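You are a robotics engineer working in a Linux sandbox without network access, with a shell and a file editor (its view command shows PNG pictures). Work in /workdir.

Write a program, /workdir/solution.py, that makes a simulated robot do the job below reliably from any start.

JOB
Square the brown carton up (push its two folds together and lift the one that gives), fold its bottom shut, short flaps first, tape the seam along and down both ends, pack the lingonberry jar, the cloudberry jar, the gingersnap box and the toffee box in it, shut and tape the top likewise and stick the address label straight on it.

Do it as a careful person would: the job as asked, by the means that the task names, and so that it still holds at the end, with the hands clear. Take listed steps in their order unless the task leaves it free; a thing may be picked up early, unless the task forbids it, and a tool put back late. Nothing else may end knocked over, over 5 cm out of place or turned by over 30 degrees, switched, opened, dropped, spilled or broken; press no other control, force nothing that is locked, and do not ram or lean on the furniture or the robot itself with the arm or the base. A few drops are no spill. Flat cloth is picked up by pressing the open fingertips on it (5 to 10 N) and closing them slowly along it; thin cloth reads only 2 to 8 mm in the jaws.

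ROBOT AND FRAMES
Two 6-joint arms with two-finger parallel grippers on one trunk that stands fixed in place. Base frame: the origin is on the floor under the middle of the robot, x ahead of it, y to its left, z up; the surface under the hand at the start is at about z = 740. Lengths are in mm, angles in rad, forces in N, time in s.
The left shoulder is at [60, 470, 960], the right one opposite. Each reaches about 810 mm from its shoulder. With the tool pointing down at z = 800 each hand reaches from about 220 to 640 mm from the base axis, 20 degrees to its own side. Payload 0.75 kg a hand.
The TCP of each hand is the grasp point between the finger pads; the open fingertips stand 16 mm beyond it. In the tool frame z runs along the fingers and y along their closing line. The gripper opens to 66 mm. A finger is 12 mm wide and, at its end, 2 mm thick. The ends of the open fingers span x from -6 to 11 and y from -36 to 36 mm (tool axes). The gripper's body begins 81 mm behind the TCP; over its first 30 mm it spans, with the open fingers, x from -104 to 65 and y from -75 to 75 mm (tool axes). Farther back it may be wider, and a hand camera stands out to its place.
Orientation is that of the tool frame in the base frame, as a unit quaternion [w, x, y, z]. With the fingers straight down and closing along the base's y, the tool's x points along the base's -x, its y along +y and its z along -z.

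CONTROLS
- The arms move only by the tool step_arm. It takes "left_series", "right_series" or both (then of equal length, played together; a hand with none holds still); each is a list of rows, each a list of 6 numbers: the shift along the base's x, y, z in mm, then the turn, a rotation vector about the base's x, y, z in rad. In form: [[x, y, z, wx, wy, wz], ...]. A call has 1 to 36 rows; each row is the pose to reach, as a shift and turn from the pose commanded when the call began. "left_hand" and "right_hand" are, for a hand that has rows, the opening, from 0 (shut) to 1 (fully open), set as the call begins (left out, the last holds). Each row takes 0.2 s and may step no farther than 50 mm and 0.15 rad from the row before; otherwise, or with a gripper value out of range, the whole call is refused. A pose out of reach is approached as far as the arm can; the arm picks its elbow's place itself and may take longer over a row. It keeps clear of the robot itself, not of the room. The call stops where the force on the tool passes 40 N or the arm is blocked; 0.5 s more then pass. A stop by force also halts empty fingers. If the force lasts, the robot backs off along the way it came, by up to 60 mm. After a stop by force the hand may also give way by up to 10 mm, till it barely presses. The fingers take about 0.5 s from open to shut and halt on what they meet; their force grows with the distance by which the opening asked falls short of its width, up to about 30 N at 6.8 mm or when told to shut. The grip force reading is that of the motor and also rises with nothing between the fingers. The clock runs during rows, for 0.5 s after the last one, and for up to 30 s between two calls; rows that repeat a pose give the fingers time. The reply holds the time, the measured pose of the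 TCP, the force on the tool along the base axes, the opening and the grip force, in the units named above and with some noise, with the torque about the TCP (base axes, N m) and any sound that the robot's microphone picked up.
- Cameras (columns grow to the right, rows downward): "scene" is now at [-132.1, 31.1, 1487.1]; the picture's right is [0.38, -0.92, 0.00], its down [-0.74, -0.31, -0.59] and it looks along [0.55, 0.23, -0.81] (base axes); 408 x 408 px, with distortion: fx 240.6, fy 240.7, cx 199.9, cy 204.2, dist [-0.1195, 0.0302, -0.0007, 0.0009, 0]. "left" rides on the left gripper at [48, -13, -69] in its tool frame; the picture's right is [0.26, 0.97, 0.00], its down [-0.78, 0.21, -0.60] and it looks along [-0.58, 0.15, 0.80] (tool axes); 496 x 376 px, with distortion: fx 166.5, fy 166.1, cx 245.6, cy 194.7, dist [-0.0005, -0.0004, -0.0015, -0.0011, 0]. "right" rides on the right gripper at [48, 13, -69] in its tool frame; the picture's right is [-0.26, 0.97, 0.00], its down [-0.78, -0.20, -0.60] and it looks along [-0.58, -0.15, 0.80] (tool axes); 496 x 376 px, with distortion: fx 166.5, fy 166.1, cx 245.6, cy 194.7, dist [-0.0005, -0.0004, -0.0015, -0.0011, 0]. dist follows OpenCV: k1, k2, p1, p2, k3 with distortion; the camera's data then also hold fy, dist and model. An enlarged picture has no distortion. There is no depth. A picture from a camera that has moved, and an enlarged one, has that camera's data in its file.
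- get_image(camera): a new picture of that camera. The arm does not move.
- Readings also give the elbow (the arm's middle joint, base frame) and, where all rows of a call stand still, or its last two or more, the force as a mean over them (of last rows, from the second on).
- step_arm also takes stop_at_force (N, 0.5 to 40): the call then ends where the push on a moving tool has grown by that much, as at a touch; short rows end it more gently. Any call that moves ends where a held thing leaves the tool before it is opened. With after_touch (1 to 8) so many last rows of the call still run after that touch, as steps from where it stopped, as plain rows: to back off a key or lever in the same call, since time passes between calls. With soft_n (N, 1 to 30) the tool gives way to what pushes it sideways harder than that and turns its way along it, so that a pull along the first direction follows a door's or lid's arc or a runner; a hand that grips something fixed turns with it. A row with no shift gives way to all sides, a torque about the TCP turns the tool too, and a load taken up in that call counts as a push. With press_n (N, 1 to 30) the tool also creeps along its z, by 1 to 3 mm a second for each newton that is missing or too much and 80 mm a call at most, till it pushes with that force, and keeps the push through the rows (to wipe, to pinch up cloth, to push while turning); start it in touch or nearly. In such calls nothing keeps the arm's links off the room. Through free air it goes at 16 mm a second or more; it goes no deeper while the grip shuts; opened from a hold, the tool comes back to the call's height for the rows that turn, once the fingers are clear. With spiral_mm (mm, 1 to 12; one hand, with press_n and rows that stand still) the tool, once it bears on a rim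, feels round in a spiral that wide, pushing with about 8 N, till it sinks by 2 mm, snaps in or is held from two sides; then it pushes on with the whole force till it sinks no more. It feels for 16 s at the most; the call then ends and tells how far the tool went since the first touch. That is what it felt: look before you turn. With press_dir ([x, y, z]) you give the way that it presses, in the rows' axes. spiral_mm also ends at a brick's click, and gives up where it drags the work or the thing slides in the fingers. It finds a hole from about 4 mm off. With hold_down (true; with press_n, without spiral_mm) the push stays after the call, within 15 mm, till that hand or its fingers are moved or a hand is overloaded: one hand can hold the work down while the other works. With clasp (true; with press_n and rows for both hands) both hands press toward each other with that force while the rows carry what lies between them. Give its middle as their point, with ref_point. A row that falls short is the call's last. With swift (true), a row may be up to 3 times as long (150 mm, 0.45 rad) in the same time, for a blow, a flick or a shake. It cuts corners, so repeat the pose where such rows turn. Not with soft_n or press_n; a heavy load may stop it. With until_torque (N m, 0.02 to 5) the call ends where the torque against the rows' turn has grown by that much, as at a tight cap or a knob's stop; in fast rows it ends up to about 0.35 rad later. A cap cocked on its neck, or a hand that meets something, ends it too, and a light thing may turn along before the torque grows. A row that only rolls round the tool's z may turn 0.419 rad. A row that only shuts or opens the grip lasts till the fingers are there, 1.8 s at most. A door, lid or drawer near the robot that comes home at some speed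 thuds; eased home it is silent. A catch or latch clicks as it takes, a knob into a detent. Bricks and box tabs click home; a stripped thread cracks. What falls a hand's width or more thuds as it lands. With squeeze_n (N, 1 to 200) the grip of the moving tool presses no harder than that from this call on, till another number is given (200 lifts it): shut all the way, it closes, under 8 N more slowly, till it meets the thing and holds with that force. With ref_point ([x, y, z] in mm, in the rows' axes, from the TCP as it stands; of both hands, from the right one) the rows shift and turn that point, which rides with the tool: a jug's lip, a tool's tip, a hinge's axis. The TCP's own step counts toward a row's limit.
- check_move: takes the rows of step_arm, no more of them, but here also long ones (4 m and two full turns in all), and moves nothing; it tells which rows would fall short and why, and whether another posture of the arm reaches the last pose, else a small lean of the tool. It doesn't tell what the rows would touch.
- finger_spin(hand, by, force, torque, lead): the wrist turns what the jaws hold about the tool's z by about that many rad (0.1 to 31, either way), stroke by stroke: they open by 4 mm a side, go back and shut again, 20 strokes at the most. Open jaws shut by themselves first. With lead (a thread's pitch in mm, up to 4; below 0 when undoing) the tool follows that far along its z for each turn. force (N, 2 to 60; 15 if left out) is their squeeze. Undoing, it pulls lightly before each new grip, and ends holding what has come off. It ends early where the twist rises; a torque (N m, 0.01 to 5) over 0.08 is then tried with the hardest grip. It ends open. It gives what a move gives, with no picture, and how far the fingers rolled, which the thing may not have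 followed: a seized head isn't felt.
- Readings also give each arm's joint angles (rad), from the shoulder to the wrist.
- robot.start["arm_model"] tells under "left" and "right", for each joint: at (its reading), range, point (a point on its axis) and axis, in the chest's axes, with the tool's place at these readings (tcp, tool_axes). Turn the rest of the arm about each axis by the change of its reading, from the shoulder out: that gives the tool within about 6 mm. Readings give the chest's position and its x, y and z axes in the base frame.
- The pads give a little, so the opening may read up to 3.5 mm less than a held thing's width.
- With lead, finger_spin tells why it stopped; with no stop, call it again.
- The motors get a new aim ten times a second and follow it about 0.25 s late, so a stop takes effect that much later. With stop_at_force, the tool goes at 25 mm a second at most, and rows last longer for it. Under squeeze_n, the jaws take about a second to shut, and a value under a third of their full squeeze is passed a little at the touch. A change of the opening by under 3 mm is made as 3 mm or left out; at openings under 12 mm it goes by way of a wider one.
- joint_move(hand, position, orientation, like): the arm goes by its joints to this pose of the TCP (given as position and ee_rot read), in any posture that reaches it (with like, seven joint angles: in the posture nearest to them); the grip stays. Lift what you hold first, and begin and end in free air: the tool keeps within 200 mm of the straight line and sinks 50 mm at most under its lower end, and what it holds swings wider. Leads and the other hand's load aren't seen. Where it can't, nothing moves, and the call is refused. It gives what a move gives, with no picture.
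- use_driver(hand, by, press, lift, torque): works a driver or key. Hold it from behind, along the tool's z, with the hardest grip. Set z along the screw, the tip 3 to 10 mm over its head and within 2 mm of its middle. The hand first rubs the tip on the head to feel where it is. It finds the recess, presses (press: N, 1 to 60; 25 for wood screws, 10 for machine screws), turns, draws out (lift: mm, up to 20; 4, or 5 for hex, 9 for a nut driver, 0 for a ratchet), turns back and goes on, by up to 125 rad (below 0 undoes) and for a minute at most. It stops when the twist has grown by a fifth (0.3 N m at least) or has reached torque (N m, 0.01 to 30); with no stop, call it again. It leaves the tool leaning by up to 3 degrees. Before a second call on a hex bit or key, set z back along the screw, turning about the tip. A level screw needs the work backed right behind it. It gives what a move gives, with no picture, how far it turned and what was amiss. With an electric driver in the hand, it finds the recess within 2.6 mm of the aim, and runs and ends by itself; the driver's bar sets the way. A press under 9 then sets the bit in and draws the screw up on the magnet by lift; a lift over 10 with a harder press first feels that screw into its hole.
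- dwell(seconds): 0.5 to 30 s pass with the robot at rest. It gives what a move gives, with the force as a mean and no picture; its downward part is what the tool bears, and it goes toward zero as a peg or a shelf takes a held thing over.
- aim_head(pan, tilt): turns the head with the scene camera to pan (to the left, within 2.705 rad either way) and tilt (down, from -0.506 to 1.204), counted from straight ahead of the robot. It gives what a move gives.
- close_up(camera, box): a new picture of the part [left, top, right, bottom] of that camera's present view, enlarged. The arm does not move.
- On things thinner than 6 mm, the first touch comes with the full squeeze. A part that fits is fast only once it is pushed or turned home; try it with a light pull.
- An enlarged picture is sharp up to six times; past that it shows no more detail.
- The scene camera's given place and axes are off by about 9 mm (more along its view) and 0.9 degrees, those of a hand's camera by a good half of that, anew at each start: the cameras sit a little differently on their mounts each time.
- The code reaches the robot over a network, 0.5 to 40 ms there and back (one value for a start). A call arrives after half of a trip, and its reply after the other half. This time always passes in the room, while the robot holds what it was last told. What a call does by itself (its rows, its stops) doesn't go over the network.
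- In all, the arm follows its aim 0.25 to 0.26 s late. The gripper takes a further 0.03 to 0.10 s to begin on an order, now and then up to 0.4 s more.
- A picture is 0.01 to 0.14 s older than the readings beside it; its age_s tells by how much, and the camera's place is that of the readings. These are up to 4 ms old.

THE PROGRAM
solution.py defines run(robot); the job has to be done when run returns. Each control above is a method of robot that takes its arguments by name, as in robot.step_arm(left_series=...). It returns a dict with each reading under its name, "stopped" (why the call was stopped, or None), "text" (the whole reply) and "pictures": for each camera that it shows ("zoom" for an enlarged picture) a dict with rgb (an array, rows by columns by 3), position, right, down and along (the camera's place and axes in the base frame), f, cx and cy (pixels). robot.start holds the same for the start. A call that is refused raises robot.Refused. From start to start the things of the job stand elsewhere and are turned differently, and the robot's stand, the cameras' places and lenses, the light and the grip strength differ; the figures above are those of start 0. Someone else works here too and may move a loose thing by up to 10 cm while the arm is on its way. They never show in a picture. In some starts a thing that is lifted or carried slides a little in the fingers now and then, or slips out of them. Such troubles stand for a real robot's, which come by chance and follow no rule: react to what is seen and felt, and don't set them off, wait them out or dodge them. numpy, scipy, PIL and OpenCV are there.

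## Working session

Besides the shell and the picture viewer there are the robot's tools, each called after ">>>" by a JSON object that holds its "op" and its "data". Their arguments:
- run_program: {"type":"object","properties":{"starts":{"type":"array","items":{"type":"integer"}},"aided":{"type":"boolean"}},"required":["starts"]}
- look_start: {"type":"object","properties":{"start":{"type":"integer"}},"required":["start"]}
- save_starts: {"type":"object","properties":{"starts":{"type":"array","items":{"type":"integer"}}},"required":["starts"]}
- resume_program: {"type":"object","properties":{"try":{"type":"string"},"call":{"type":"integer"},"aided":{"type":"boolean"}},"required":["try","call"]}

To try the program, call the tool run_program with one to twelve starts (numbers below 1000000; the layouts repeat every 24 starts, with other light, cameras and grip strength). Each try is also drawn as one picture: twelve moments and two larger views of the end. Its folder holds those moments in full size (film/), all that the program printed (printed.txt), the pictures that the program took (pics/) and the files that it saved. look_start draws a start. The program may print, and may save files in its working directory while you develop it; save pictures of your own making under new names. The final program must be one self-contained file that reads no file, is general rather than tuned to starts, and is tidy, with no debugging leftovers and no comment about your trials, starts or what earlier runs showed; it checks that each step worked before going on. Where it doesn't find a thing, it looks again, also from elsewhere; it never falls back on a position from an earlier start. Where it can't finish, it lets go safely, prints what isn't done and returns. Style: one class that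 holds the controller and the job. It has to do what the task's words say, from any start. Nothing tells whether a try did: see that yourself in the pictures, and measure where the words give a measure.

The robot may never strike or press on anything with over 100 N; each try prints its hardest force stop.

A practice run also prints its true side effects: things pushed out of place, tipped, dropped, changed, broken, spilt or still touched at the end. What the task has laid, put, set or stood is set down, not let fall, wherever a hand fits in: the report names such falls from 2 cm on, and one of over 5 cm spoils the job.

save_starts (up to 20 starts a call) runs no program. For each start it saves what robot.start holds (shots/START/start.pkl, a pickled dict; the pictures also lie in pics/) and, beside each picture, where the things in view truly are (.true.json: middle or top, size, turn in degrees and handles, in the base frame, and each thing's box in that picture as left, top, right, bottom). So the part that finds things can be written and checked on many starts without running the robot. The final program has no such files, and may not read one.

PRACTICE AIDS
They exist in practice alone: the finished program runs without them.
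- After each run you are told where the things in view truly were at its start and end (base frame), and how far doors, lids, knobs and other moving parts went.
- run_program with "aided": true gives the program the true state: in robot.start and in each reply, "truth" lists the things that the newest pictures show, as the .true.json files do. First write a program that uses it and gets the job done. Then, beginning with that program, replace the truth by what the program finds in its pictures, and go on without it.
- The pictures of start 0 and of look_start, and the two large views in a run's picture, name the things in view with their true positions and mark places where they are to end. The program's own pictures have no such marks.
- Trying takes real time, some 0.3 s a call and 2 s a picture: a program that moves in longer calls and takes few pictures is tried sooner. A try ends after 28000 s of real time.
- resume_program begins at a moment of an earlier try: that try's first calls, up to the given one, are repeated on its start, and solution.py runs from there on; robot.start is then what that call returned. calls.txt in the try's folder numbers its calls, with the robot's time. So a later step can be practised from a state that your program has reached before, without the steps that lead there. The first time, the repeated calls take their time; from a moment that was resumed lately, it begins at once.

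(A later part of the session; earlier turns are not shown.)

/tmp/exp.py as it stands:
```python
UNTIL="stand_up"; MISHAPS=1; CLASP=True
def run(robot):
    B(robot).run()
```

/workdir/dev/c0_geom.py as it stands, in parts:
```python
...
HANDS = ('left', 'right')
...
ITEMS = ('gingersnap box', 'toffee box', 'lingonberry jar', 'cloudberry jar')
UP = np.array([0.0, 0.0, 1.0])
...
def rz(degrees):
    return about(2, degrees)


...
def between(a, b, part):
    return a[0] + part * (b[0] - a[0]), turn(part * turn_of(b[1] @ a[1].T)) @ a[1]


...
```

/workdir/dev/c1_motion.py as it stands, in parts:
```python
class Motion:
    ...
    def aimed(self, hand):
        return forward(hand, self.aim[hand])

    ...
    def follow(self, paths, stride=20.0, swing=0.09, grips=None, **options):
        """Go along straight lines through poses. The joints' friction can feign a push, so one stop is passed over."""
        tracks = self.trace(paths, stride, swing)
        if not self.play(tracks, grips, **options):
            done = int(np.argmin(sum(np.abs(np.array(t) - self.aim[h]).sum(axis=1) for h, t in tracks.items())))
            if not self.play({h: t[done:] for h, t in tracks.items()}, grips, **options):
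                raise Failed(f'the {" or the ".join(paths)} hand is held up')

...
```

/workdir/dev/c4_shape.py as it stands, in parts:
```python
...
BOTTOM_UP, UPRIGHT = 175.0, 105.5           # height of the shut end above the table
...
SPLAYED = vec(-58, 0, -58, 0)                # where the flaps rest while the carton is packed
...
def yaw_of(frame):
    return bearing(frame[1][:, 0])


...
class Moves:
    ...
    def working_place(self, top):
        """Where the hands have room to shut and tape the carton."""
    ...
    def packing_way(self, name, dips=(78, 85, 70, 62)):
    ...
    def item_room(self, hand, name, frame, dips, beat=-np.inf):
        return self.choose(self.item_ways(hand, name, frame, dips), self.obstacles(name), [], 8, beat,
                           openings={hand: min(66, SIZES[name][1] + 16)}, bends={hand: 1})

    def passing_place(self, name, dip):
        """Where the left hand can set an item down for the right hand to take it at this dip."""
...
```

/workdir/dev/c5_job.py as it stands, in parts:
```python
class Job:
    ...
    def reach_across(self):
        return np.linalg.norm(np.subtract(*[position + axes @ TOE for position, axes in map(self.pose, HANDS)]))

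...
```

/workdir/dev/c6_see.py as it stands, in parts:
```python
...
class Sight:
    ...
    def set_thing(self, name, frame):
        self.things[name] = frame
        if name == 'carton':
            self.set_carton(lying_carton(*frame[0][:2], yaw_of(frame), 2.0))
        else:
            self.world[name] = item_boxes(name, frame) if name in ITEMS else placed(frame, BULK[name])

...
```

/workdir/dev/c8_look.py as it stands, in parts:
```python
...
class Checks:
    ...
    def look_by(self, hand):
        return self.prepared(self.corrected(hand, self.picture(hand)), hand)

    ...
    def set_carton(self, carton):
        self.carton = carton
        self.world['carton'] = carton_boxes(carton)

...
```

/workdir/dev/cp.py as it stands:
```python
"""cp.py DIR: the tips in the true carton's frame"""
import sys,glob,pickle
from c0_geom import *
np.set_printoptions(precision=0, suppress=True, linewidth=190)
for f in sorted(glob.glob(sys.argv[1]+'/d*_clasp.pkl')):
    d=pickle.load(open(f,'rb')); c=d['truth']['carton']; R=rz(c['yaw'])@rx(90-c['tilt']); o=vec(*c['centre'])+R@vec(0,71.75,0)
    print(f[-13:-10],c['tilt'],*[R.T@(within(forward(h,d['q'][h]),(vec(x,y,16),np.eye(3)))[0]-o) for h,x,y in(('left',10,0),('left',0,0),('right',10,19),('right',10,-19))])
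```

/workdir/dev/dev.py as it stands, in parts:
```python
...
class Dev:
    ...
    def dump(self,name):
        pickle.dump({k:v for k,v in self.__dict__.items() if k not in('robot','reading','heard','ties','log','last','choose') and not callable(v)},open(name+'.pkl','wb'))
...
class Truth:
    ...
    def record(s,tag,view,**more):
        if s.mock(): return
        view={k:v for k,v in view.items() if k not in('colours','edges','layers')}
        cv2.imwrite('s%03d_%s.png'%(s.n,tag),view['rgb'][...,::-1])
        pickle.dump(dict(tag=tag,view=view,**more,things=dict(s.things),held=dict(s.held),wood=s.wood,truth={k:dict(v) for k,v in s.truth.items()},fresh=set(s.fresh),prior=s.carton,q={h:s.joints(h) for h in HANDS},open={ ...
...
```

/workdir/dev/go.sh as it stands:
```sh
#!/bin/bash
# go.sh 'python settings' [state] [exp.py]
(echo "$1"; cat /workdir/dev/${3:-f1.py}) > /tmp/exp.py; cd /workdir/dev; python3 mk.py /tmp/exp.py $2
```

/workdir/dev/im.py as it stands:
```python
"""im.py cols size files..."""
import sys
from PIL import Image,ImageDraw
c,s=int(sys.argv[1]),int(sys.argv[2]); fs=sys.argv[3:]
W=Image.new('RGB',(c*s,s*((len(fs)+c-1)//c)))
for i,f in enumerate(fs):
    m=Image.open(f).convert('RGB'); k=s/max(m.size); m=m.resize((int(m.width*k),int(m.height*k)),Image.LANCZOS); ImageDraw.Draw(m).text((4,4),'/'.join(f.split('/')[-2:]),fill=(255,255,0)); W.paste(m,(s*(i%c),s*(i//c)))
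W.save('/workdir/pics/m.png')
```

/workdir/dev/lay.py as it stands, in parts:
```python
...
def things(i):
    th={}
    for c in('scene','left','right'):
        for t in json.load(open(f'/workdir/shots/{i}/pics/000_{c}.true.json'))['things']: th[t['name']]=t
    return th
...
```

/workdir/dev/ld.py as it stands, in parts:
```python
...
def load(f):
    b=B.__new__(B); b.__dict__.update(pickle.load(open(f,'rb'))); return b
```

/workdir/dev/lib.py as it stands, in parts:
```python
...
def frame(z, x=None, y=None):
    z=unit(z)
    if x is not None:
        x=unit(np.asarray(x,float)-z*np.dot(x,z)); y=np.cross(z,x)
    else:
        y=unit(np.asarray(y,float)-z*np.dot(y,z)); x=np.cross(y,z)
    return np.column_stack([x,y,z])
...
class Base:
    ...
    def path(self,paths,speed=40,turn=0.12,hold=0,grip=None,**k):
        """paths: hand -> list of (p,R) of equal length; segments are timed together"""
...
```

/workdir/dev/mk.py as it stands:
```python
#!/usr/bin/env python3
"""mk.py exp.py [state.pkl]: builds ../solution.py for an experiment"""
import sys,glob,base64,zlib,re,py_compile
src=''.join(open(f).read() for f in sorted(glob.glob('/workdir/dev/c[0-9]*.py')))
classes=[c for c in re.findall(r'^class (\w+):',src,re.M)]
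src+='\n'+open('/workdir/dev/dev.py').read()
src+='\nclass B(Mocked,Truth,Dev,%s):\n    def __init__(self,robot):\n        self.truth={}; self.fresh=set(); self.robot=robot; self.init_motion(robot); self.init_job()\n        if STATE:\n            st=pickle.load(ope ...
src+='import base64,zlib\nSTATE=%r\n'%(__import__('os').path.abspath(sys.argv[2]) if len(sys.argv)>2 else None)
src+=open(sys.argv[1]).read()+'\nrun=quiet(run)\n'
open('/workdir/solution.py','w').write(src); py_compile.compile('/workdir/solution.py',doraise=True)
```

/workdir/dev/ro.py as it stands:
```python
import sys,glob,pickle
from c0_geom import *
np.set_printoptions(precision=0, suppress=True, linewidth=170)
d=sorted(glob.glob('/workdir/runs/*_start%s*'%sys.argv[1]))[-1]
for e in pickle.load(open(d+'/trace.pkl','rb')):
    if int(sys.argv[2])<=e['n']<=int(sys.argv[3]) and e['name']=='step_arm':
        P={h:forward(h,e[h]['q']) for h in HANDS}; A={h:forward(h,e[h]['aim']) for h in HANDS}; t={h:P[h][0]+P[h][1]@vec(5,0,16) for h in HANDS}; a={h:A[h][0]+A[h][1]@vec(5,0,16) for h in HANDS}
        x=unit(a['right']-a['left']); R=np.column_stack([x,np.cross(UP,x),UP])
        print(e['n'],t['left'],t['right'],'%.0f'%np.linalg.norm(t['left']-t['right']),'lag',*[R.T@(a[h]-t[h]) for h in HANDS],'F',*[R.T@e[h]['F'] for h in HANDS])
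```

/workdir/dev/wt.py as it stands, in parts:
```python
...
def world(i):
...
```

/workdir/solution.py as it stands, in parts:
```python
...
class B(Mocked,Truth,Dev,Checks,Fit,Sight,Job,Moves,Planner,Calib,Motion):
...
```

```bash
cd /workdir/dev; cut -c1-120 ../runs/093_start98/log.txt; python3 cp.py ../runs/093_start98; python3 ro.py 98 236 264 | cut -c38-
```

```text
== 228 roll_over 442s cpu 1
238    clasp 2 210 [-1 -2 -2] [2 2 2] tilt 90 yaw -49.7 z 862.0
241    clasp 2 211 [-1 -2  0] [2 1 1] tilt 90 yaw -50.7 z 861.0
243    clasp 3 211 [-2  0  1] [ 2  1 -1] tilt 90 yaw -51.7 z 875.0
245    clasp 4 211 [-2  0  0] [ 2  0 -1] tilt 101 yaw -53.7 z 904.0
247    clasp 5 211 [-2  1  2] [ 1 -2 -1] tilt 112 yaw -56.7 z 927.0
249    clasp 6 210 [0 2 0] [ 2 -1 -1] tilt 124 yaw -59.7 z 940.0
251    clasp 7 193 [1 0 5] [-12   1   0] tilt 169 yaw -69.7 z 892.0
259 485s carton 450 0.16 [ 520. -175.] -87 lean 91 [ 2. -0.  1.  0.] | err [100.   2.] 1 tilt 180 lean 90 [1. 0. 0. 0.]
261 485s carton 800 0.61 [515. -75.] -87 lean 90 [ 1. -2.  1.  1.] | err [-1.  0.] 1 tilt 180 lean 90 [1. 0. 0. 0.]
== 261 stand_up 485s cpu 4
EXC KeyError('until') [('run', 2581), ('run', 2599), ('run', 1936), ('do_job', 1913), ('next_step', 2552)]
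238 90 [-113.  -25.    7.] [-104.  -25.   13.] [113. -16.  -2.] [112. -16.  36.]
241 90 [-113.  -26.   10.] [-105.  -26.   16.] [112. -14.  -2.] [112. -14.  36.]
243 90 [-113.  -28.   12.] [-105.  -27.   18.] [112. -13.  -2.] [112. -13.  36.]
245 101 [-113.  -27.   13.] [-105.  -28.   19.] [111. -13.  -6.] [112. -14.  32.]
247 112 [-113.  -28.   16.] [-105.  -30.   22.] [111. -12.  -9.] [112. -12.  29.]
249 124 [-113.  -30.   17.] [-105.  -33.   22.] [109. -11.  -6.] [111. -12.  32.]
251 169 [ -83. -138. -121.] [ -75. -144. -119.] [ 121. -101. -103.] [ 118. -122.  -72.]
9.] 219 lag [2. 1. 2.] [-3. -2. -2.] F [-18.   4.   2.] [13.  5. -8.]
9.] 218 lag [1. 2. 3.] [-2. -3. -3.] F [-4. -2. -5.] [12.  5. -2.]
8.] 219 lag [2. 2. 3.] [-3. -2. -3.] F [-14.   1.  -5.] [18.  5. -3.]
8.] 219 lag [1. 3. 2.] [-3. -3. -3.] F [-6. -3. -5.] [14.  1.  6.]
2.] 219 lag [2. 3. 2.] [-3. -3. -2.] F [-15.   1.  -8.] [ 18.   9. -10.]
7.] 218 lag [1. 3. 2.] [-2. -2. -2.] F [-15.   1.  -8.] [11. -2. -8.]
6.] 218 lag [1. 1. 1.] [-2. -1. -1.] F [-18.   2.  -7.] [12. -2. -7.]
9.] 217 lag [-0. -0.  1.] [-2. -1. -0.] F [-32.   2.  -2.] [13. -2. -9.]
7.] 200 lag [-3.  0. -3.] [12.  0. -1.] F [-16.   0.  -1.] [ -6. -11.   3.]
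6.] 211 lag [-2. -0. -3.] [ 3. -1.  0.] F [-1. -0.  2.] [-2. -4.  1.]
5.] 257 lag [-1. -0. -1.] [ 1. -0. -1.] F [17. -1.  1.] [ -7. -10.   2.]
5.] 259 lag [-0. -0. -1.] [ 0.  0. -1.] F [-1. -1. -7.] [-2. -0. -6.]
 967.] 807 lag [-1.  0.  1.] [ 0. -0. -3.] F [0. 9. 5.] [ 0. -1. -7.]
1105.] 1046 lag [0. 2. 2.] [ 2. -0. -2.] F [2. 8. 3.] [ 6. 12. -1.]
1074.] 1040 lag [-1.  2.  2.] [-1. -2. -0.] F [0. 7. 2.] [ 0. 10.  4.]
```

```bash
cd /workdir/dev; cat > f7.py <<'EOF'
class C(B):
    def note_clasp(s,paths,k):
        if k!=6: return
        A={h:s.aimed(h) for h in HANDS}
        for t in (0,.25,.5,.75,1):
            s.follow({h:[between(A[h],(paths[h][7][0]+A[h][0]-paths[h][6][0],paths[h][7][1]),t)] for h in HANDS},stride=8,swing=.06)
            CL=s.reach_across(); B.note_clasp(s,paths,k)
            for h in HANDS: s.record(h,s.look_by(h))
        raise KeyError('x')
def run(robot):
    C(robot).run()
EOF
./go.sh 'UNTIL="stand_up"; MISHAPS=1; CLASP=True' ../runs/091_start98/at228.pkl f7.py
```

```text
(no output)
```

>>> {"op": "resume_program", "data": {"try": "091_start98", "call": 228, "aided": true}}

```text
start 98: the program ran to its end; ended at 475 s after 37 calls; force stops 0; side effects: none; picture: runs/094_start98/film.png
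truly, at the start (base frame, mm): brown carton middle [416.0, -94.0, 742.0], turned -120.0 degrees; lingonberry jar middle [385.0, 278.0, 781.0], turned -95.0 degrees; brown carton inside top [377.0, -72.0, 813.0], turned -120.0 degrees; cloudberry jar middle [376.0, 168.0, 781.0], turned -95.0 degrees; gingersnap box middle [298.0, 285.0, 768.0], turned -95.0 degrees; toffee box middle [290.0, 175.0, 765.0], turned -95.0 degrees; address label middle [508.0, 156.0, 815.0], turned -106.0 degrees; preserve board middle [339.0, 226.0, 744.0], turned -95.0 degrees; label feeder middle [533.0, 149.0, 777.0], turned -106.0 degrees; brown carton left bottom flap middle [360.0, -26.0, 748.0], turned to 0.0 degrees (shut 90.0, open 0.0); brown carton front bottom flap middle [341.0, -50.0, 742.0], turned to 0.0 degrees (shut 90.0, open 0.0); brown carton back bottom flap middle [270.0, -171.0, 751.0], turned to 0.0 degrees (shut 90.0, open 0.0); brown carton left wall middle [431.0, -68.0, 748.0], turned to 2.0 degrees (shut 90.0, open 0.0); brown carton back wall middle [345.0, -215.0, 751.0], turned to 178.0 degrees (shut 90.0, open 0.0); brown carton left top flap middle [502.0, -110.0, 748.0], turned to 0.0 degrees (shut 90.0, open 0.0); brown carton front top flap middle [490.0, -138.0, 742.0], turned to 0.0 degrees (shut 90.0, open 0.0)
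truly, at the end (base frame, mm): brown carton middle [499.0, -84.0, 885.0], turned -80.0 degrees; lingonberry jar middle [385.0, 278.0, 781.0], turned -95.0 degrees; cloudberry jar middle [376.0, 168.0, 781.0], turned -95.0 degrees; gingersnap box middle [298.0, 285.0, 768.0], turned -95.0 degrees; toffee box middle [290.0, 175.0, 765.0], turned -95.0 degrees; address label middle [508.0, 156.0, 815.0], turned -106.0 degrees; brown carton front top flap middle [414.0, -99.0, 885.0], turned to 0.2 degrees (shut 90.0, open 0.0); brown carton right top flap middle [435.0, -199.0, 814.0], turned to 0.0 degrees (shut 90.0, open 0.0); brown carton right wall middle [516.0, -185.0, 813.0], turned to 89.9 degrees (shut 90.0, open 0.0); brown carton left top flap middle [400.0, 2.0, 813.0], turned to 0.0 degrees (shut 90.0, open 0.0); brown carton left wall middle [481.0, 16.0, 813.0], turned to 89.9 degrees (shut 90.0, open 0.0); brown carton back top flap middle [414.0, -99.0, 742.0], turned to 1.1 degrees (shut 90.0, open 0.0); brown carton left bottom flap middle [532.0, -11.0, 814.0], turned to 92.4 degrees (shut 90.0, open 0.0); blue tape gun middle [405.0, -447.0, 769.0], turned 8.0 degrees; brown carton back wall middle [499.0, -84.0, 742.0], turned to 90.1 degrees (shut 90.0, open 0.0); label feeder middle [533.0, 149.0, 777.0], turned -106.0 degrees
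truly, parts that move: brown carton left bottom flap turns from 90 (shut) to 0 (open) degrees: 0 at the start, 0 to 94.5 on the way, 92.4 at the end; brown carton front bottom flap turns from 90 (shut) to 0 (open) degrees: 0 at the start, 0 to 90.6 on the way, 90.5 at the end; brown carton back bottom flap turns from 90 (shut) to 0 (open) degrees: 0 at the start, 0 to 90.7 on the way, 90.5 at the end; brown carton left wall turns from 90 (shut) to 0 (open) degrees: 2 at the start, 2 to 89.9 on the way, 89.9 at the end; brown carton back wall turns from 90 (shut) to 0 (open) degrees: 178 at the start, 90.1 to 178 on the way, 90.1 at the end; brown carton left top flap turns from 90 (shut) to 0 (open) degrees: 0 at the start, 0 to 0 on the way, 0 at the end; brown carton front top flap turns from 90 (shut) to 0 (open) degrees: 0 at the start, 0 to 0.2 on the way, 0.2 at the end; brown carton right bottom flap turns from 90 (shut) to 0 (open) degrees: 95.6 at the start, 93.9 to 95.6 on the way, 93.9 at the end
EXC KeyError('x') [('run', 1936), ('do_job', 1918), ('roll_over', 1556), ('lay_down', 1575), ('note_clasp', 2606)]
```

```bash
cd /workdir/dev; d=../runs/094_start98; cut -c1-120 $d/log.txt; python3 cp.py $d; python3 im.py 5 320 $d/s*clasp.png $d/s*left.png $d/s*right.png
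```

```text
== 228 roll_over 442s cpu 0
247    clasp 6 210 [-1  2  0] [ 2 -1  0] tilt 124 yaw -59.7 z 940.0
251    clasp 6 211 [ 2  5 -1] [ 5  1 -1] tilt 126 yaw -59.7 z 941.0
255    clasp 6 211 [ 5 12 -1] [ 7  2 -2] tilt 129 yaw -61.7 z 942.0
259    clasp 6 210 [ 9 15 -2] [10  6 -2] tilt 152 yaw -62.7 z 928.0
263    clasp 6 191 [15 18  2] [-3  9 -2] tilt 180 yaw -79.7 z 885.0
EXC KeyError('x') [('run', 1936), ('do_job', 1918), ('roll_over', 1556), ('lay_down', 1575), ('note_clasp', 2606)]
247 124 [-114.  -30.   17.] [-105.  -33.   21.] [109. -11.  -6.] [110. -11.  32.]
251 126 [-113.  -30.   17.] [-105.  -33.   21.] [110. -12.  -7.] [112. -12.  31.]
255 129 [-113.  -31.   17.] [-105.  -34.   22.] [110. -11.  -5.] [111. -11.  33.]
259 152 [-111.  -80.  -13.] [-103.  -85.  -10.] [111. -52. -23.] [112. -65.  13.]
263 180 [ -49. -119. -138.] [ -41. -125. -136.] [146. -86. -80.] [ 139. -113.  -54.]
```

View /workdir/pics/m.png

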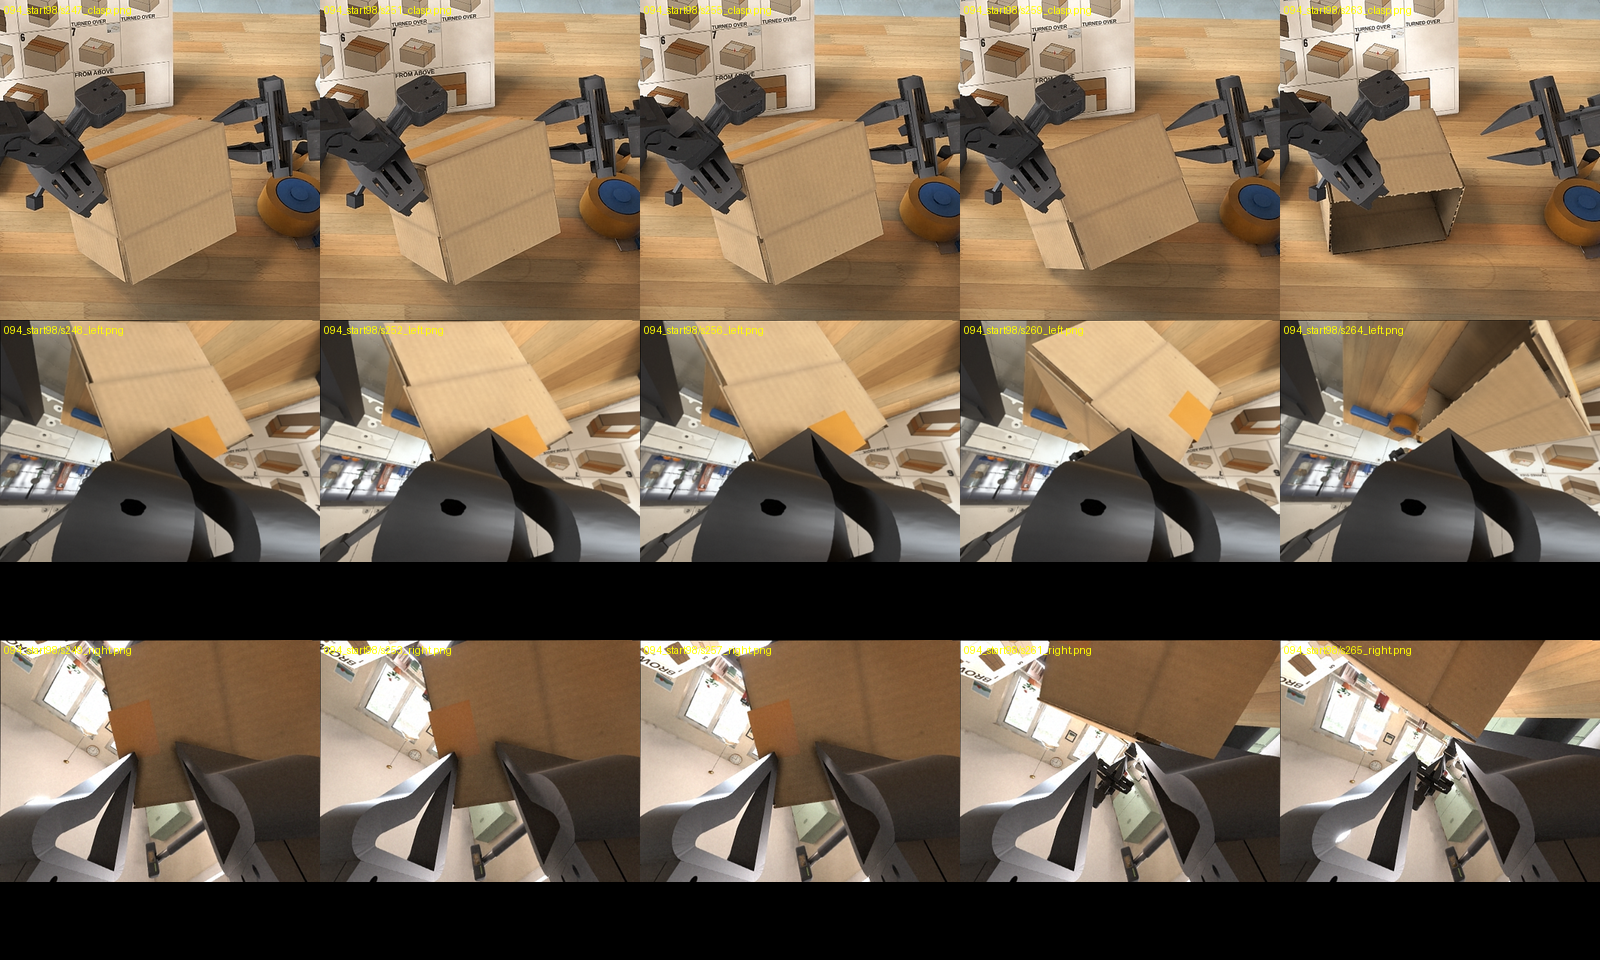

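```bash
cd /workdir/dev; cat > f7.py <<'EOF'
class C(B):
    def note_clasp(s,paths,k):
        if k!=3: return
        A={h:s.aimed(h) for h in HANDS}; mid=lambda k:(paths['left'][k][0]+paths['right'][k][0])/2
        for j in (4,5,6,7,8,7,6,5,4,5,6,7,8):
            s.follow({h:[(A[h][0]+mid(j)-mid(3),A[h][1])] for h in HANDS},stride=8,swing=.06)
            B.note_clasp(s,paths,k)
            if s.reach_across()<200: break
        raise KeyError('x')
def run(robot):
    C(robot).run()
EOF
./go.sh 'UNTIL="stand_up"; MISHAPS=1; CLASP=True' ../runs/091_start98/at228.pkl f7.py
```

```text
(no output)
```

>>> {"op": "resume_program", "data": {"try": "091_start98", "call": 228, "aided": true}}

```text
start 98: the program ran to its end; ended at 481 s after 40 calls; force stops 0; side effects: parcel right is still touched; parcel left is still touched; picture: runs/095_start98/film.png
truly, at the start (base frame, mm): brown carton middle [416.0, -94.0, 742.0], turned -120.0 degrees; lingonberry jar middle [385.0, 278.0, 781.0], turned -95.0 degrees; brown carton inside top [377.0, -72.0, 813.0], turned -120.0 degrees; cloudberry jar middle [376.0, 168.0, 781.0], turned -95.0 degrees; gingersnap box middle [298.0, 285.0, 768.0], turned -95.0 degrees; toffee box middle [290.0, 175.0, 765.0], turned -95.0 degrees; address label middle [508.0, 156.0, 815.0], turned -106.0 degrees; preserve board middle [339.0, 226.0, 744.0], turned -95.0 degrees; label feeder middle [533.0, 149.0, 777.0], turned -106.0 degrees; brown carton left bottom flap middle [360.0, -26.0, 748.0], turned to 0.0 degrees (shut 90.0, open 0.0); brown carton front bottom flap middle [341.0, -50.0, 742.0], turned to 0.0 degrees (shut 90.0, open 0.0); brown carton back bottom flap middle [270.0, -171.0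, 751.0], turned to 0.0 degrees (shut 90.0, open 0.0); brown carton left wall middle [431.0, -68.0, 748.0], turned to 2.0 degrees (shut 90.0, open 0.0); brown carton back wall middle [345.0, -215.0, 751.0], turned to 178.0 degrees (shut 90.0, open 0.0); brown carton left top flap middle [502.0, -110.0, 748.0], turned to 0.0 degrees (shut 90.0, open 0.0); brown carton front top flap middle [490.0, -138.0, 742.0], turned to 0.0 degrees (shut 90.0, open 0.0)
truly, at the end (base frame, mm): brown carton middle [389.0, -184.0, 903.0], turned -52.0 degrees; lingonberry jar middle [385.0, 278.0, 781.0], turned -95.0 degrees; brown carton inside top [445.0, -139.0, 948.0], turned -52.0 degrees; cloudberry jar middle [376.0, 168.0, 781.0], turned -95.0 degrees; gingersnap box middle [298.0, 285.0, 768.0], turned -95.0 degrees; toffee box middle [290.0, 175.0, 765.0], turned -95.0 degrees; address label middle [508.0, 156.0, 815.0], turned -106.0 degrees; brown carton right wall middle [509.0, -219.0, 903.0], turned to 89.9 degrees (shut 90.0, open 0.0); brown carton left wall middle [383.0, -59.0, 903.0], turned to 89.9 degrees (shut 90.0, open 0.0); brown carton left bottom flap middle [405.0, -87.0, 948.0], turned to 92.0 degrees (shut 90.0, open 0.0); brown carton right bottom flap middle [487.0, -191.0, 946.0], turned to 95.5 degrees (shut 90.0, open 0.0); brown carton right top flap middle [509.0, -219.0, 821.0], turned to 0.0 degrees (shut 90.0, open 0.0); brown carton front bottom flap middle [417.0, -162.0, 953.0], turned to 90.5 degrees (shut 90.0, open 0.0); brown carton left top flap middle [383.0, -59.0, 820.0], turned to 0.0 degrees (shut 90.0, open 0.0); brown carton back bottom flap middle [474.0, -117.0, 953.0], turned to 90.4 degrees (shut 90.0, open 0.0); brown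 carton back wall middle [502.0, -95.0, 903.0], turned to 90.1 degrees (shut 90.0, open 0.0)
truly, parts that move: brown carton left bottom flap turns from 90 (shut) to 0 (open) degrees: 0 at the start, 0 to 94.5 on the way, 92 at the end; brown carton front bottom flap turns from 90 (shut) to 0 (open) degrees: 0 at the start, 0 to 90.6 on the way, 90.5 at the end; brown carton back bottom flap turns from 90 (shut) to 0 (open) degrees: 0 at the start, 0 to 90.7 on the way, 90.4 at the end; brown carton left wall turns from 90 (shut) to 0 (open) degrees: 2 at the start, 2 to 89.9 on the way, 89.9 at the end; brown carton back wall turns from 90 (shut) to 0 (open) degrees: 178 at the start, 90.1 to 178 on the way, 90.1 at the end; brown carton left top flap turns from 90 (shut) to 0 (open) degrees: 0 at the start, 0 to 0 on the way, 0 at the end; brown carton front top flap turns from 90 (shut) to 0 (open) degrees: 0 at the start, 0 to 0.1 on the way, 0.1 at the end; brown carton right bottom flap turns from 90 (shut) to 0 (open) degrees: 95.6 at the start, 95.5 to 95.6 on the way, 95.5 at the end
EXC KeyError('x') [('run', 1936), ('do_job', 1918), ('roll_over', 1556), ('lay_down', 1575), ('note_clasp', 2606)]
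```

```bash
cd /workdir/dev; d=../runs/095_start98; python3 cp.py $d
```

```text
244 90 [-114.  -29.   12.] [-105.  -29.   17.] [111. -13.  -2.] [111. -14.  36.]
246 90 [-113.  -28.   11.] [-105.  -28.   16.] [112. -15.  -3.] [112. -15.  35.]
248 90 [-114.  -29.   12.] [-106.  -29.   17.] [111. -14.  -2.] [111. -14.  36.]
250 90 [-114.  -28.   11.] [-105.  -28.   17.] [111. -13.  -1.] [111. -13.  37.]
252 90 [-113.  -28.   11.] [-105.  -28.   17.] [112. -13.  -2.] [112. -13.  36.]
254 90 [-113.  -28.   15.] [-105.  -27.   21.] [112. -15.  -1.] [112. -15.  37.]
256 90 [-113.  -28.   14.] [-104.  -28.   19.] [112. -14.  -2.] [112. -14.  36.]
258 90 [-113.  -29.   16.] [-105.  -28.   22.] [112. -14.  -1.] [112. -14.  37.]
260 90 [-113.  -27.   14.] [-105.  -27.   20.] [113. -15.  -1.] [113. -16.  37.]
262 90 [-113.  -27.   10.] [-104.  -27.   15.] [112. -14.  -2.] [112. -14.  36.]
264 90 [-113.  -28.   11.] [-105.  -28.   17.] [112. -14.  -2.] [112. -15.  36.]
266 90 [-113.  -27.   13.] [-105.  -27.   19.] [112. -15.  -2.] [112. -15.  36.]
268 90 [-114.  -28.   12.] [-105.  -28.   17.] [112. -13.  -2.] [112. -13.  36.]
```

```bash
cd /workdir/dev; cat > f7.py <<'EOF'
class C(B):
    def note_clasp(s,paths,k):
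        if k!=3: return
        A={h:s.aimed(h) for h in HANDS}; mid=lambda k:(paths['left'][k][0]+paths['right'][k][0])/2
        for j,z in ((5,0),(6,0),(6,15),(6,30),(6,45),(6,60),(6,80),(6,100)):
            s.follow({h:[(A[h][0]+mid(j)-mid(3)+z*UP,A[h][1])] for h in HANDS},stride=8,swing=.06)
            B.note_clasp(s,paths,k)
            if s.reach_across()<200: break
        raise KeyError('x')
def run(robot):
    C(robot).run()
EOF
./go.sh 'UNTIL="stand_up"; MISHAPS=1; CLASP=True' ../runs/091_start98/at228.pkl f7.py
```

```text
(no output)
```

>>> {"op": "resume_program", "data": {"try": "091_start98", "call": 228, "aided": true}}

```text
start 98: the program ran to its end; ended at 475 s after 30 calls; force stops 0; side effects: parcel right is still touched; parcel left is still touched; picture: runs/096_start98/film.png
truly, at the start (base frame, mm): brown carton middle [416.0, -94.0, 742.0], turned -120.0 degrees; lingonberry jar middle [385.0, 278.0, 781.0], turned -95.0 degrees; brown carton inside top [377.0, -72.0, 813.0], turned -120.0 degrees; cloudberry jar middle [376.0, 168.0, 781.0], turned -95.0 degrees; gingersnap box middle [298.0, 285.0, 768.0], turned -95.0 degrees; toffee box middle [290.0, 175.0, 765.0], turned -95.0 degrees; address label middle [508.0, 156.0, 815.0], turned -106.0 degrees; preserve board middle [339.0, 226.0, 744.0], turned -95.0 degrees; label feeder middle [533.0, 149.0, 777.0], turned -106.0 degrees; brown carton left bottom flap middle [360.0, -26.0, 748.0], turned to 0.0 degrees (shut 90.0, open 0.0); brown carton front bottom flap middle [341.0, -50.0, 742.0], turned to 0.0 degrees (shut 90.0, open 0.0); brown carton back bottom flap middle [270.0, -171.0, 751.0], turned to 0.0 degrees (shut 90.0, open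 0.0); brown carton left wall middle [431.0, -68.0, 748.0], turned to 2.0 degrees (shut 90.0, open 0.0); brown carton back wall middle [345.0, -215.0, 751.0], turned to 178.0 degrees (shut 90.0, open 0.0); brown carton left top flap middle [502.0, -110.0, 748.0], turned to 0.0 degrees (shut 90.0, open 0.0); brown carton front top flap middle [490.0, -138.0, 742.0], turned to 0.0 degrees (shut 90.0, open 0.0)
truly, at the end (base frame, mm): brown carton middle [351.0, -181.0, 1013.0], turned -53.0 degrees; lingonberry jar middle [385.0, 278.0, 781.0], turned -95.0 degrees; brown carton inside top [409.0, -138.0, 1057.0], turned -53.0 degrees; cloudberry jar middle [376.0, 168.0, 781.0], turned -95.0 degrees; gingersnap box middle [298.0, 285.0, 768.0], turned -95.0 degrees; toffee box middle [290.0, 175.0, 765.0], turned -95.0 degrees; address label middle [508.0, 156.0, 815.0], turned -106.0 degrees; brown carton right wall middle [470.0, -219.0, 1012.0], turned to 89.9 degrees (shut 90.0, open 0.0); brown carton left wall middle [347.0, -57.0, 1012.0], turned to 89.9 degrees (shut 90.0, open 0.0); brown carton right bottom flap middle [449.0, -190.0, 1055.0], turned to 95.5 degrees (shut 90.0, open 0.0); brown carton right top flap middle [470.0, -219.0, 929.0], turned to 0.0 degrees (shut 90.0, open 0.0); brown carton front bottom flap middle [380.0, -160.0, 1063.0], turned to 90.5 degrees (shut 90.0, open 0.0); brown carton left top flap middle [346.0, -57.0, 930.0], turned to 0.0 degrees (shut 90.0, open 0.0); brown carton back bottom flap middle [438.0, -116.0, 1062.0], turned to 90.5 degrees (shut 90.0, open 0.0); brown carton back wall middle [466.0, -94.0, 1011.0], turned to 90.1 degrees (shut 90.0, open 0.0); brown carton front top flap middle [351.0, -182.0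, 926.0], turned to -0.2 degrees (shut 90.0, open 0.0)
truly, parts that move: brown carton left bottom flap turns from 90 (shut) to 0 (open) degrees: 0 at the start, 0 to 94.5 on the way, 92.4 at the end; brown carton front bottom flap turns from 90 (shut) to 0 (open) degrees: 0 at the start, 0 to 90.6 on the way, 90.5 at the end; brown carton back bottom flap turns from 90 (shut) to 0 (open) degrees: 0 at the start, 0 to 90.7 on the way, 90.5 at the end; brown carton left wall turns from 90 (shut) to 0 (open) degrees: 2 at the start, 2 to 89.9 on the way, 89.9 at the end; brown carton back wall turns from 90 (shut) to 0 (open) degrees: 178 at the start, 90.1 to 178 on the way, 90.1 at the end; brown carton left top flap turns from 90 (shut) to 0 (open) degrees: 0 at the start, 0 to 0 on the way, 0 at the end; brown carton front top flap turns from 90 (shut) to 0 (open) degrees: 0 at the start, -0.2 to 0.1 on the way, -0.2 at the end; brown carton right bottom flap turns from 90 (shut) to 0 (open) degrees: 95.6 at the start, 95.5 to 95.6 on the way, 95.5 at the end
EXC KeyError('x') [('run', 1936), ('do_job', 1918), ('roll_over', 1556), ('lay_down', 1575), ('note_clasp', 2606)]
```

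```bash
cd /workdir/dev; d=../runs/096_start98; cut -c1-100 $d/log.txt; python3 cp.py $d
```

```text
== 228 roll_over 442s cpu 0
244    clasp 3 211 [20 24 35] [24 24 30] tilt 90 yaw -51.7 z 906.0
246    clasp 3 211 [32 36 38] [36 37 37] tilt 90 yaw -51.7 z 912.0
248    clasp 3 211 [32 37 54] [36 36 52] tilt 90 yaw -51.7 z 927.0
250    clasp 3 211 [33 38 70] [37 36 66] tilt 90 yaw -51.7 z 943.0
252    clasp 3 211 [33 38 86] [37 36 81] tilt 90 yaw -52.7 z 958.0
254    clasp 3 211 [ 33  38 102] [37 36 97] tilt 90 yaw -52.7 z 974.0
256    clasp 3 211 [ 33  38 120] [ 37  36 117] tilt 90 yaw -51.7 z 993.0
258    clasp 3 211 [ 33  39 140] [ 37  36 136] tilt 90 yaw -52.7 z 1012.0
EXC KeyError('x') [('run', 1936), ('do_job', 1918), ('roll_over', 1556), ('lay_down', 1575), ('note_
244 90 [-113.  -29.   16.] [-105.  -28.   21.] [112. -14.  -2.] [112. -14.  36.]
246 90 [-114.  -29.   13.] [-105.  -29.   19.] [112. -14.  -1.] [112. -14.  37.]
248 90 [-113.  -29.   14.] [-105.  -28.   19.] [112. -15.  -2.] [112. -15.  36.]
250 90 [-113.  -27.   13.] [-105.  -27.   19.] [112. -15.  -3.] [112. -15.  35.]
252 90 [-113.  -30.   15.] [-105.  -29.   20.] [112. -14.  -3.] [112. -14.  35.]
254 90 [-113.  -29.   14.] [-105.  -29.   20.] [112. -14.  -3.] [112. -14.  35.]
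256 90 [-113.  -27.   14.] [-105.  -27.   20.] [112. -15.  -3.] [112. -15.  35.]
258 90 [-113.  -29.   15.] [-105.  -29.   21.] [112. -14.  -2.] [112. -14.  36.]
```

```bash
cd /workdir/dev; cat wt.py mall.sh mshow.sh; ./go.sh 'MISHAPS=0'; (python3 mock.py 3 v | grep -v "^  [a-z ]*File" | tail -14 | cut -c1-150) 
```

```text
"""truth worlds for offline planning"""
import runpy,sys,json,pickle,glob,subprocess
import numpy as np
src=''.join(open(f).read() for f in sorted(glob.glob('/workdir/dev/c[0-9]*.py')))
import re
exec(compile(src,'src','exec'))
np.set_printoptions(precision=1, suppress=True, linewidth=170)
Off=type('Off',tuple(globals()[c] for c in re.findall(r'^class (\w+):',src,re.M)[::-1]),{})
LEAF={0:(175,116,318,117),1:(241,96,385,83),2:(185,92,325,71),3:(218,71,362,50),4:(215,94,357,80),5:(216,85,357,86),6:(218,64,358,80),7:(234,104,378,84),8:(233,55,372,90),9:(215,87,357,89),10:(210,107,348,81),11:(184,105,322,122),12:(172,100,307,128),13:(255,103,395,77),14:(176,52,318,75),15:(217,113,355,96),16:(253,88,394,98),17:(215,107,355,103),18:(162,81,302,63),19:(166,85,306,104),20:(230,78,370,80),21:(250,52,395,53),22:(235,82,376,101),23:(172,65,312,78)}
def truth(i):
    th={}
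    for c in('scene','left','right'):
        for t in json.load(open(f'/workdir/shots/{i}/pics/000_{c}.true.json'))['things']: th[t['name'].replace('brown carton ','').replace('brown ','')]=t
    f=glob.glob(f'/workdir/runs/*_start{96+i}/survey.pkl')
    if f: th.update(pickle.load(open(f[0],'rb'))['truth'])
    return th
def world(i):
    T=truth(i); b=Off(); b.world={}; b.things={}; b.wood={}; b.grasp=None; b.opening=dict.fromkeys(HANDS,66.); b.held={h:[] for h in HANDS}; b.T=T
    fr=lambda t:(vec(*t['centre']),rz(t['yaw']))
    b.set_thing('board',fr(T['preserve board']))
    for k in ITEMS: b.set_thing(k,fr(T[k]))
    l=T['address label']; b.set_thing('label',fr(l))
    c=T.get('carton') or {'centre':[T['inside top']['centre'][0]+45,T['inside top']['centre'][1],742],'yaw':T['inside top']['yaw']}; b.c0=c
    g=T.get('blue tape gun') or {'centre':[c['centre'][0]+25,c['centre'][1]-365,769],'yaw':5}; b.gun=fr(g); b.set_thing('gun',b.gun)
    if i in LEAF:
        u=LEAF[i]; p,q=vec(900-3*u[1],700-3*u[0],TABLE),vec(900-3*u[3],700-3*u[2],TABLE)
    else: p,q=vec(c['centre'][0]+235,c['centre'][1]+170,TABLE),vec(c['centre'][0]+235,c['centre'][1]-250,TABLE)
    b.world['leaflet']=placed(((p+q)/2,rz(bearing(q-p))@rx(-15)),[block((-215,0,0),(215,20,280))])
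    return b
def diag(b,paths,touch=None,openings={},held={},without=()):
    out=[]; tr={}
    for h,poses in subdivide(paths,30,.17).items():
        o=[inverse(h,*poses,bd) for bd in(1,-1)]; k=int(o[1][1].min()-4>o[0][1].min()); q,room=o[k]; tr[h]=q; j=room.argmin()
        s='%s%s room %.0f@%d/%d q%s'%(h[0],'+-'[k],room.min(),j,len(room),np.degrees(q[j]).round().astype(int))
        for n,bx in [('body',b.BODY),('table',[])]+[(n,v) for n,v in b.world.items() if n not in without]:
            c=b.clearance(h,q,bx,[] if touch is not None else None,openings.get(h),held.get(h))
            t=b.clearance(h,q,[],[] if touch is not None else None,openings.get(h),held.get(h))
            if c.min()<20 and (n=='table' or c.min()<t.min()): s+=' %s %.0f@%d'%(n[:6],c.min(),c.argmin())
        if touch: c=b.clearance(h,q,[],touch,openings.get(h),held.get(h)); s+=' touch %.0f@%d'%(c.min(),c.argmin())
        out.append(s)
    if len(tr)==2:
        c=[b.clearance('left',[tr['left'][k]],[],b.arm_boxes('right',tr['right'][k],openings.get('right'),held.get('right')),openings.get('left'),[])[0] for k in range(len(tr['left']))]
        out.append('arms %.0f@%d'%(min(c),np.argmin(c)))
    return ' | '.join(out)
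#!/bin/bash
# mall.sh layouts...: mock on a snapshot
cp /workdir/solution.py /tmp/snap.py; mkdir -p /tmp/mall; cd /workdir/dev
for i in "$@"; do SOL=/tmp/snap.py OMP_NUM_THREADS=1 nice python3 mock.py $i v > /tmp/mall/$i.txt 2>&1; done
#!/bin/bash
for i in "$@"; do echo "$i: $(grep -v '^== .*cpu [0-9]*$\|^The carton is' /tmp/mall/$i.txt | cut -c1-110 | tr '\n' ';' | tr -s ' ' | cut -c1-${W:-420}) $(grep -c 'stand_up' /tmp/mall/$i.txt)x $(grep '^==' /tmp/mall/$i.txt | tail -1 | cut -d' ' -f5-6)"; done
== 87 fold_long_flaps 157s cpu 23
== 100 tape 190s cpu 23
== 161 roll_over 342s cpu 25
== 188 stand_up 391s cpu 27
== 200 splay 420s cpu 29
== 206 pack 442s cpu 29
== 217 pack 464s cpu 30
== 228 pack 486s cpu 31
== 239 pack 507s cpu 32
== 250 pack 528s cpu 33
== 261 pack 549s cpu 34
== 272 pack 571s cpu 35
Not done: pack the gingersnap box, pack the toffee box, pack the lingonberry jar, pack the cloudberry jar, shut and tape the top, stick the label on.
 mock ok, 571 s
```

```bash
cd /workdir/dev; cat > pk.py <<'EOF'
from wt import *
import os,time
for i in map(int,sys.argv[1:]):
    b=world(i); f='/tmp/wp%d.pkl'%i
    if not os.path.exists(f): pickle.dump(b.working_place(UPRIGHT),open(f,'wb'))
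    r,c=pickle.load(open(f,'rb')); b.set_carton({**c,'upper':SPLAYED})
    out='%d wp %.0f %s %.0f |'%(i,r,c['floor'][0][:2],yaw_of(c['floor']))
    for name in ITEMS:
        room,(dip,frame),paths,_=b.packing_way(name); t=b.things[name]
        rr=b.item_room('right',name,t,[dip])[0]
        out+=' %s %s pk %.0f/%d R %.0f'%(name[:1],t[0][:2].astype(int),room,dip,rr)
        if rr<5:
            pr,place,dips=b.passing_place(name,dip); out+=' L %.0f'%b.item_room('left',name,t,dips)[0]
            out+=' pass %.0f %s'%(pr,place and place[0][:2].astype(int))
        out+=' |'
        b.set_thing(name,(frame[0],rz(yaw_of(frame))))
    print(out,flush=True)
EOF
(OMP_NUM_THREADS=1 python3 pk.py $(seq 0 11) > /tmp/a.txt &  OMP_NUM_THREADS=1 python3 pk.py $(seq 12 23) > /tmp/b.txt; wait); cat /tmp/a.txt /tmp/b.txt | tr -s ' '
```

```text
0 wp 8 [ 360. -140.] -50 | g [236 447] pk 5/78 R -305 L -8 pass 18 [280 60] | t [221 338] pk 5/78 R -195 L -15 pass 8 [260 40] | l [322 435] pk -3/85 R -340 L 21 pass 8 [280 20] | c [307 326] pk 1/85 R -232 L 25 pass 8 [280 20] |
1 wp 8 [ 360. -140.] -50 | g [397 216] pk 5/78 R -149 L 3 pass 10 [260 40] | t [359 320] pk 5/78 R -226 L 7 pass 8 [260 40] | l [315 186] pk -3/85 R -104 L 36 pass 8 [280 20] | c [277 290] pk 1/85 R -190 L 24 pass 8 [280 20] |
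2 wp 8 [ 360. -140.] -50 | g [298 285] pk 5/78 R -164 L 7 pass 8 [260 40] | t [290 175] pk 5/78 R -58 L 7 pass 8 [260 40] | l [385 278] pk -3/85 R -215 L 35 pass 8 [280 20] | c [376 168] pk 1/85 R -112 L 36 pass 8 [280 20] |
3 wp 8 [ 360. -140.] -50 | g [299 220] pk 5/78 R -105 L 7 pass -0 [260 0] | t [301 110] pk 5/78 R -4 L 7 pass 6 [240 20] | l [386 222] pk -3/85 R -165 L 36 pass 8 [260 0] | c [388 112] pk 1/85 R -69 L 28 pass 8 [260 0] |
4 wp 8 [ 360. -140.] -50 | g [294 364] pk 5/78 R -240 L 7 pass 8 [260 40] | t [303 255] pk 5/78 R -139 L 7 pass 8 [260 40] | l [381 371] pk -3/85 R -298 L 34 pass 8 [280 20] | c [389 261] pk 1/85 R -201 L 32 pass 8 [280 20] |
5 wp 8 [ 360. -140.] -50 | g [342 325] pk 5/78 R -218 L 6 pass 8 [260 40] | t [349 215] pk 5/78 R -119 L 7 pass 8 [260 40] | l [428 331] pk -3/85 R -280 L 34 pass 8 [280 20] | c [435 221] pk 1/85 R -186 L 36 pass 8 [280 20] |
6 wp 8 [ 360. -140.] -50 | g [292 188] pk 5/78 R -73 L 7 pass -2 [440 -20] | t [298 78] pk 5/78 R 4 L 7 pass 6 [300 60] | l [379 193] pk -3/85 R -136 L 36 pass 9 [280 60] | c [385 83] pk 1/85 R -43 L 27 pass 9 [280 60] |
7 wp 8 [ 360. -160.] -50 | g [273 139] pk 5/78 R -22 L 6 pass -2 [ 480 -100] | t [265 29] pk 5/78 R 4 L 7 pass 6 [260 20] | l [360 133] pk -3/85 R -74 L 36 pass 8 [280 0] | c [352 23] pk 1/85 R 2 L 14 pass 8 [280 0] |
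8 wp 8 [ 360. -140.] -50 | g [408 148] pk 5/78 R -86 L 7 pass 8 [260 40] | t [414 258] pk 5/78 R -184 L 7 pass 8 [260 40] | l [321 153] pk -3/85 R -76 L 29 pass 8 [280 20] | c [327 263] pk 1/85 R -180 L 36 pass 8 [280 20] |
9 wp 8 [ 360. -140.] -50 | g [376 78] pk 5/78 R -11 L 2 pass -1 [380 60] | t [380 188] pk 5/78 R -107 L 5 pass -1 [240 -20] | l [289 81] pk -3/85 R 0 L 31 pass 9 [280 60] | c [293 191] pk 1/85 R -101 L 36 pass 9 [280 60] |
10 wp 8 [ 360. -160.] -50 | g [264 150] pk 5/78 R -27 L 7 pass -2 [440 -40] | t [259 40] pk 5/78 R 4 L 7 pass 6 [260 40] | l [351 146] pk -3/85 R -82 L 36 pass 14 [260 20] | c [346 37] pk 1/85 R 5 |
11 wp 8 [ 360. -140.] -50 | g [225 189] pk 5/78 R -53 L -14 pass -2 [420 0] | t [227 79] pk 5/78 R -15 L -14 pass -2 [400 0] | l [312 190] pk -3/85 R -107 L 36 pass 11 [240 60] | c [314 80] pk 1/85 R -8 L 12 pass 9 [280 60] |
12 wp 8 [ 360. -140.] -50 | g [319 328] pk 5/78 R -211 L 5 pass 8 [260 40] | t [331 437] pk 5/78 R -317 L 7 pass 8 [260 40] | l [232 338] pk -3/85 R -225 L 10 pass 8 [280 20] | c [245 447] pk 1/85 R -333 L 13 pass 8 [280 20] |
13 wp 8 [ 360. -180.] -50 | g [391 5] pk 5/78 R -2 L 2 pass -2 [400 0] | t [383 115] pk 5/78 R -47 L 5 pass 3 [380 60] | l [304 -1] pk -3/85 R 12 | c [296 109] pk 1/85 R -27 L 36 pass 14 [300 0] |
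14 wp 8 [ 360. -140.] -50 | g [317 292] pk 5/78 R -179 L 6 pass 8 [260 40] | t [322 182] pk 5/78 R -78 L 7 pass 8 [260 40] | l [403 296] pk -3/85 R -238 L 36 pass 8 [280 20] | c [409 186] pk 1/85 R -143 L 28 pass 8 [280 20] |
15 wp 8 [ 360. -140.] -50 | g [303 201] pk 5/78 R -90 L 6 pass 1 [260 0] | t [315 91] pk 5/78 R 2 L 7 pass 6 [300 60] | l [389 210] pk -3/85 R -155 L 36 pass 9 [240 20] | c [401 101] pk 1/85 R -66 L 19 pass 9 [240 20] |
16 wp 7 [ 360. -180.] -50 | g [239 109] pk 5/78 R -6 L -5 pass -6 [240 100] | t [242 -1] pk 5/78 R -5 L -5 pass 5 [240 0] | l [326 111] pk -3/85 R -40 L 36 pass 16 [240 0] | c [329 1] pk 1/85 R 4 L 8 pass 14 [300 0] |
17 wp 8 [ 360. -140.] -50 | g [239 192] pk 5/78 R -60 L -6 pass -12 None | t [244 83] pk 5/78 R -2 L -2 pass 3 [240 80] | l [326 196] pk -3/85 R -117 L 36 pass 12 [260 60] | c [331 86] pk 1/85 R -20 L 29 pass 9 [280 60] |
18 wp 8 [ 360. -140.] -50 | g [284 346] pk 5/78 R -219 L 7 pass 8 [260 40] | t [286 236] pk 5/78 R -115 L 7 pass 8 [260 40] | l [371 348] pk -3/85 R -274 L 34 pass 8 [280 20] | c [373 238] pk 1/85 R -174 L 36 pass 8 [280 20] |
19 wp 8 [ 360. -140.] -50 | g [232 358] pk 5/78 R -218 L -11 pass 8 [260 40] | t [235 248] pk 5/78 R -112 L -7 pass 18 [280 60] | l [319 361] pk -3/85 R -269 L 24 pass 8 [280 20] | c [322 251] pk 1/85 R -167 L 36 pass 8 [280 20] |
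20 wp 8 [ 360. -140.] -50 | g [347 194] pk 5/78 R -98 L 7 pass 5 [260 80] | t [342 84] pk 5/78 R 1 L 7 pass 7 [240 40] | l [434 189] pk -3/85 R -157 L 12 pass 9 [260 20] | c [429 80] pk 1/85 R -63 L 12 pass 9 [260 20] |
21 wp 8 [ 360. -140.] -50 | g [397 174] pk 5/78 R -102 L 6 pass 8 [260 40] | t [383 65] pk 5/78 R -1 L 4 pass 8 [260 40] | l [483 163] pk -3/85 R -161 L 36 pass 8 [280 20] | c [469 54] pk 1/85 R -66 L 14 pass 8 [280 20] |
22 wp 8 [ 360. -140.] -50 | g [251 213] pk 5/78 R -87 L 3 pass -2 [400 0] | t [279 106] pk 5/78 R 1 L 7 pass 6 [280 80] | l [336 235] pk -3/85 R -157 L 36 pass 8 [260 0] | c [363 128] pk 1/85 R -71 L 36 pass 8 [260 0] |
23 wp 8 [ 360. -140.] -50 | g [291 343] pk 5/78 R -218 L 7 pass 8 [260 40] | t [293 233] pk 5/78 R -114 L 7 pass 8 [260 40] | l [378 345] pk -3/85 R -273 L 34 pass 8 [280 20] | c [380 235] pk 1/85 R -174 L 36 pass 8 [280 20] |
```

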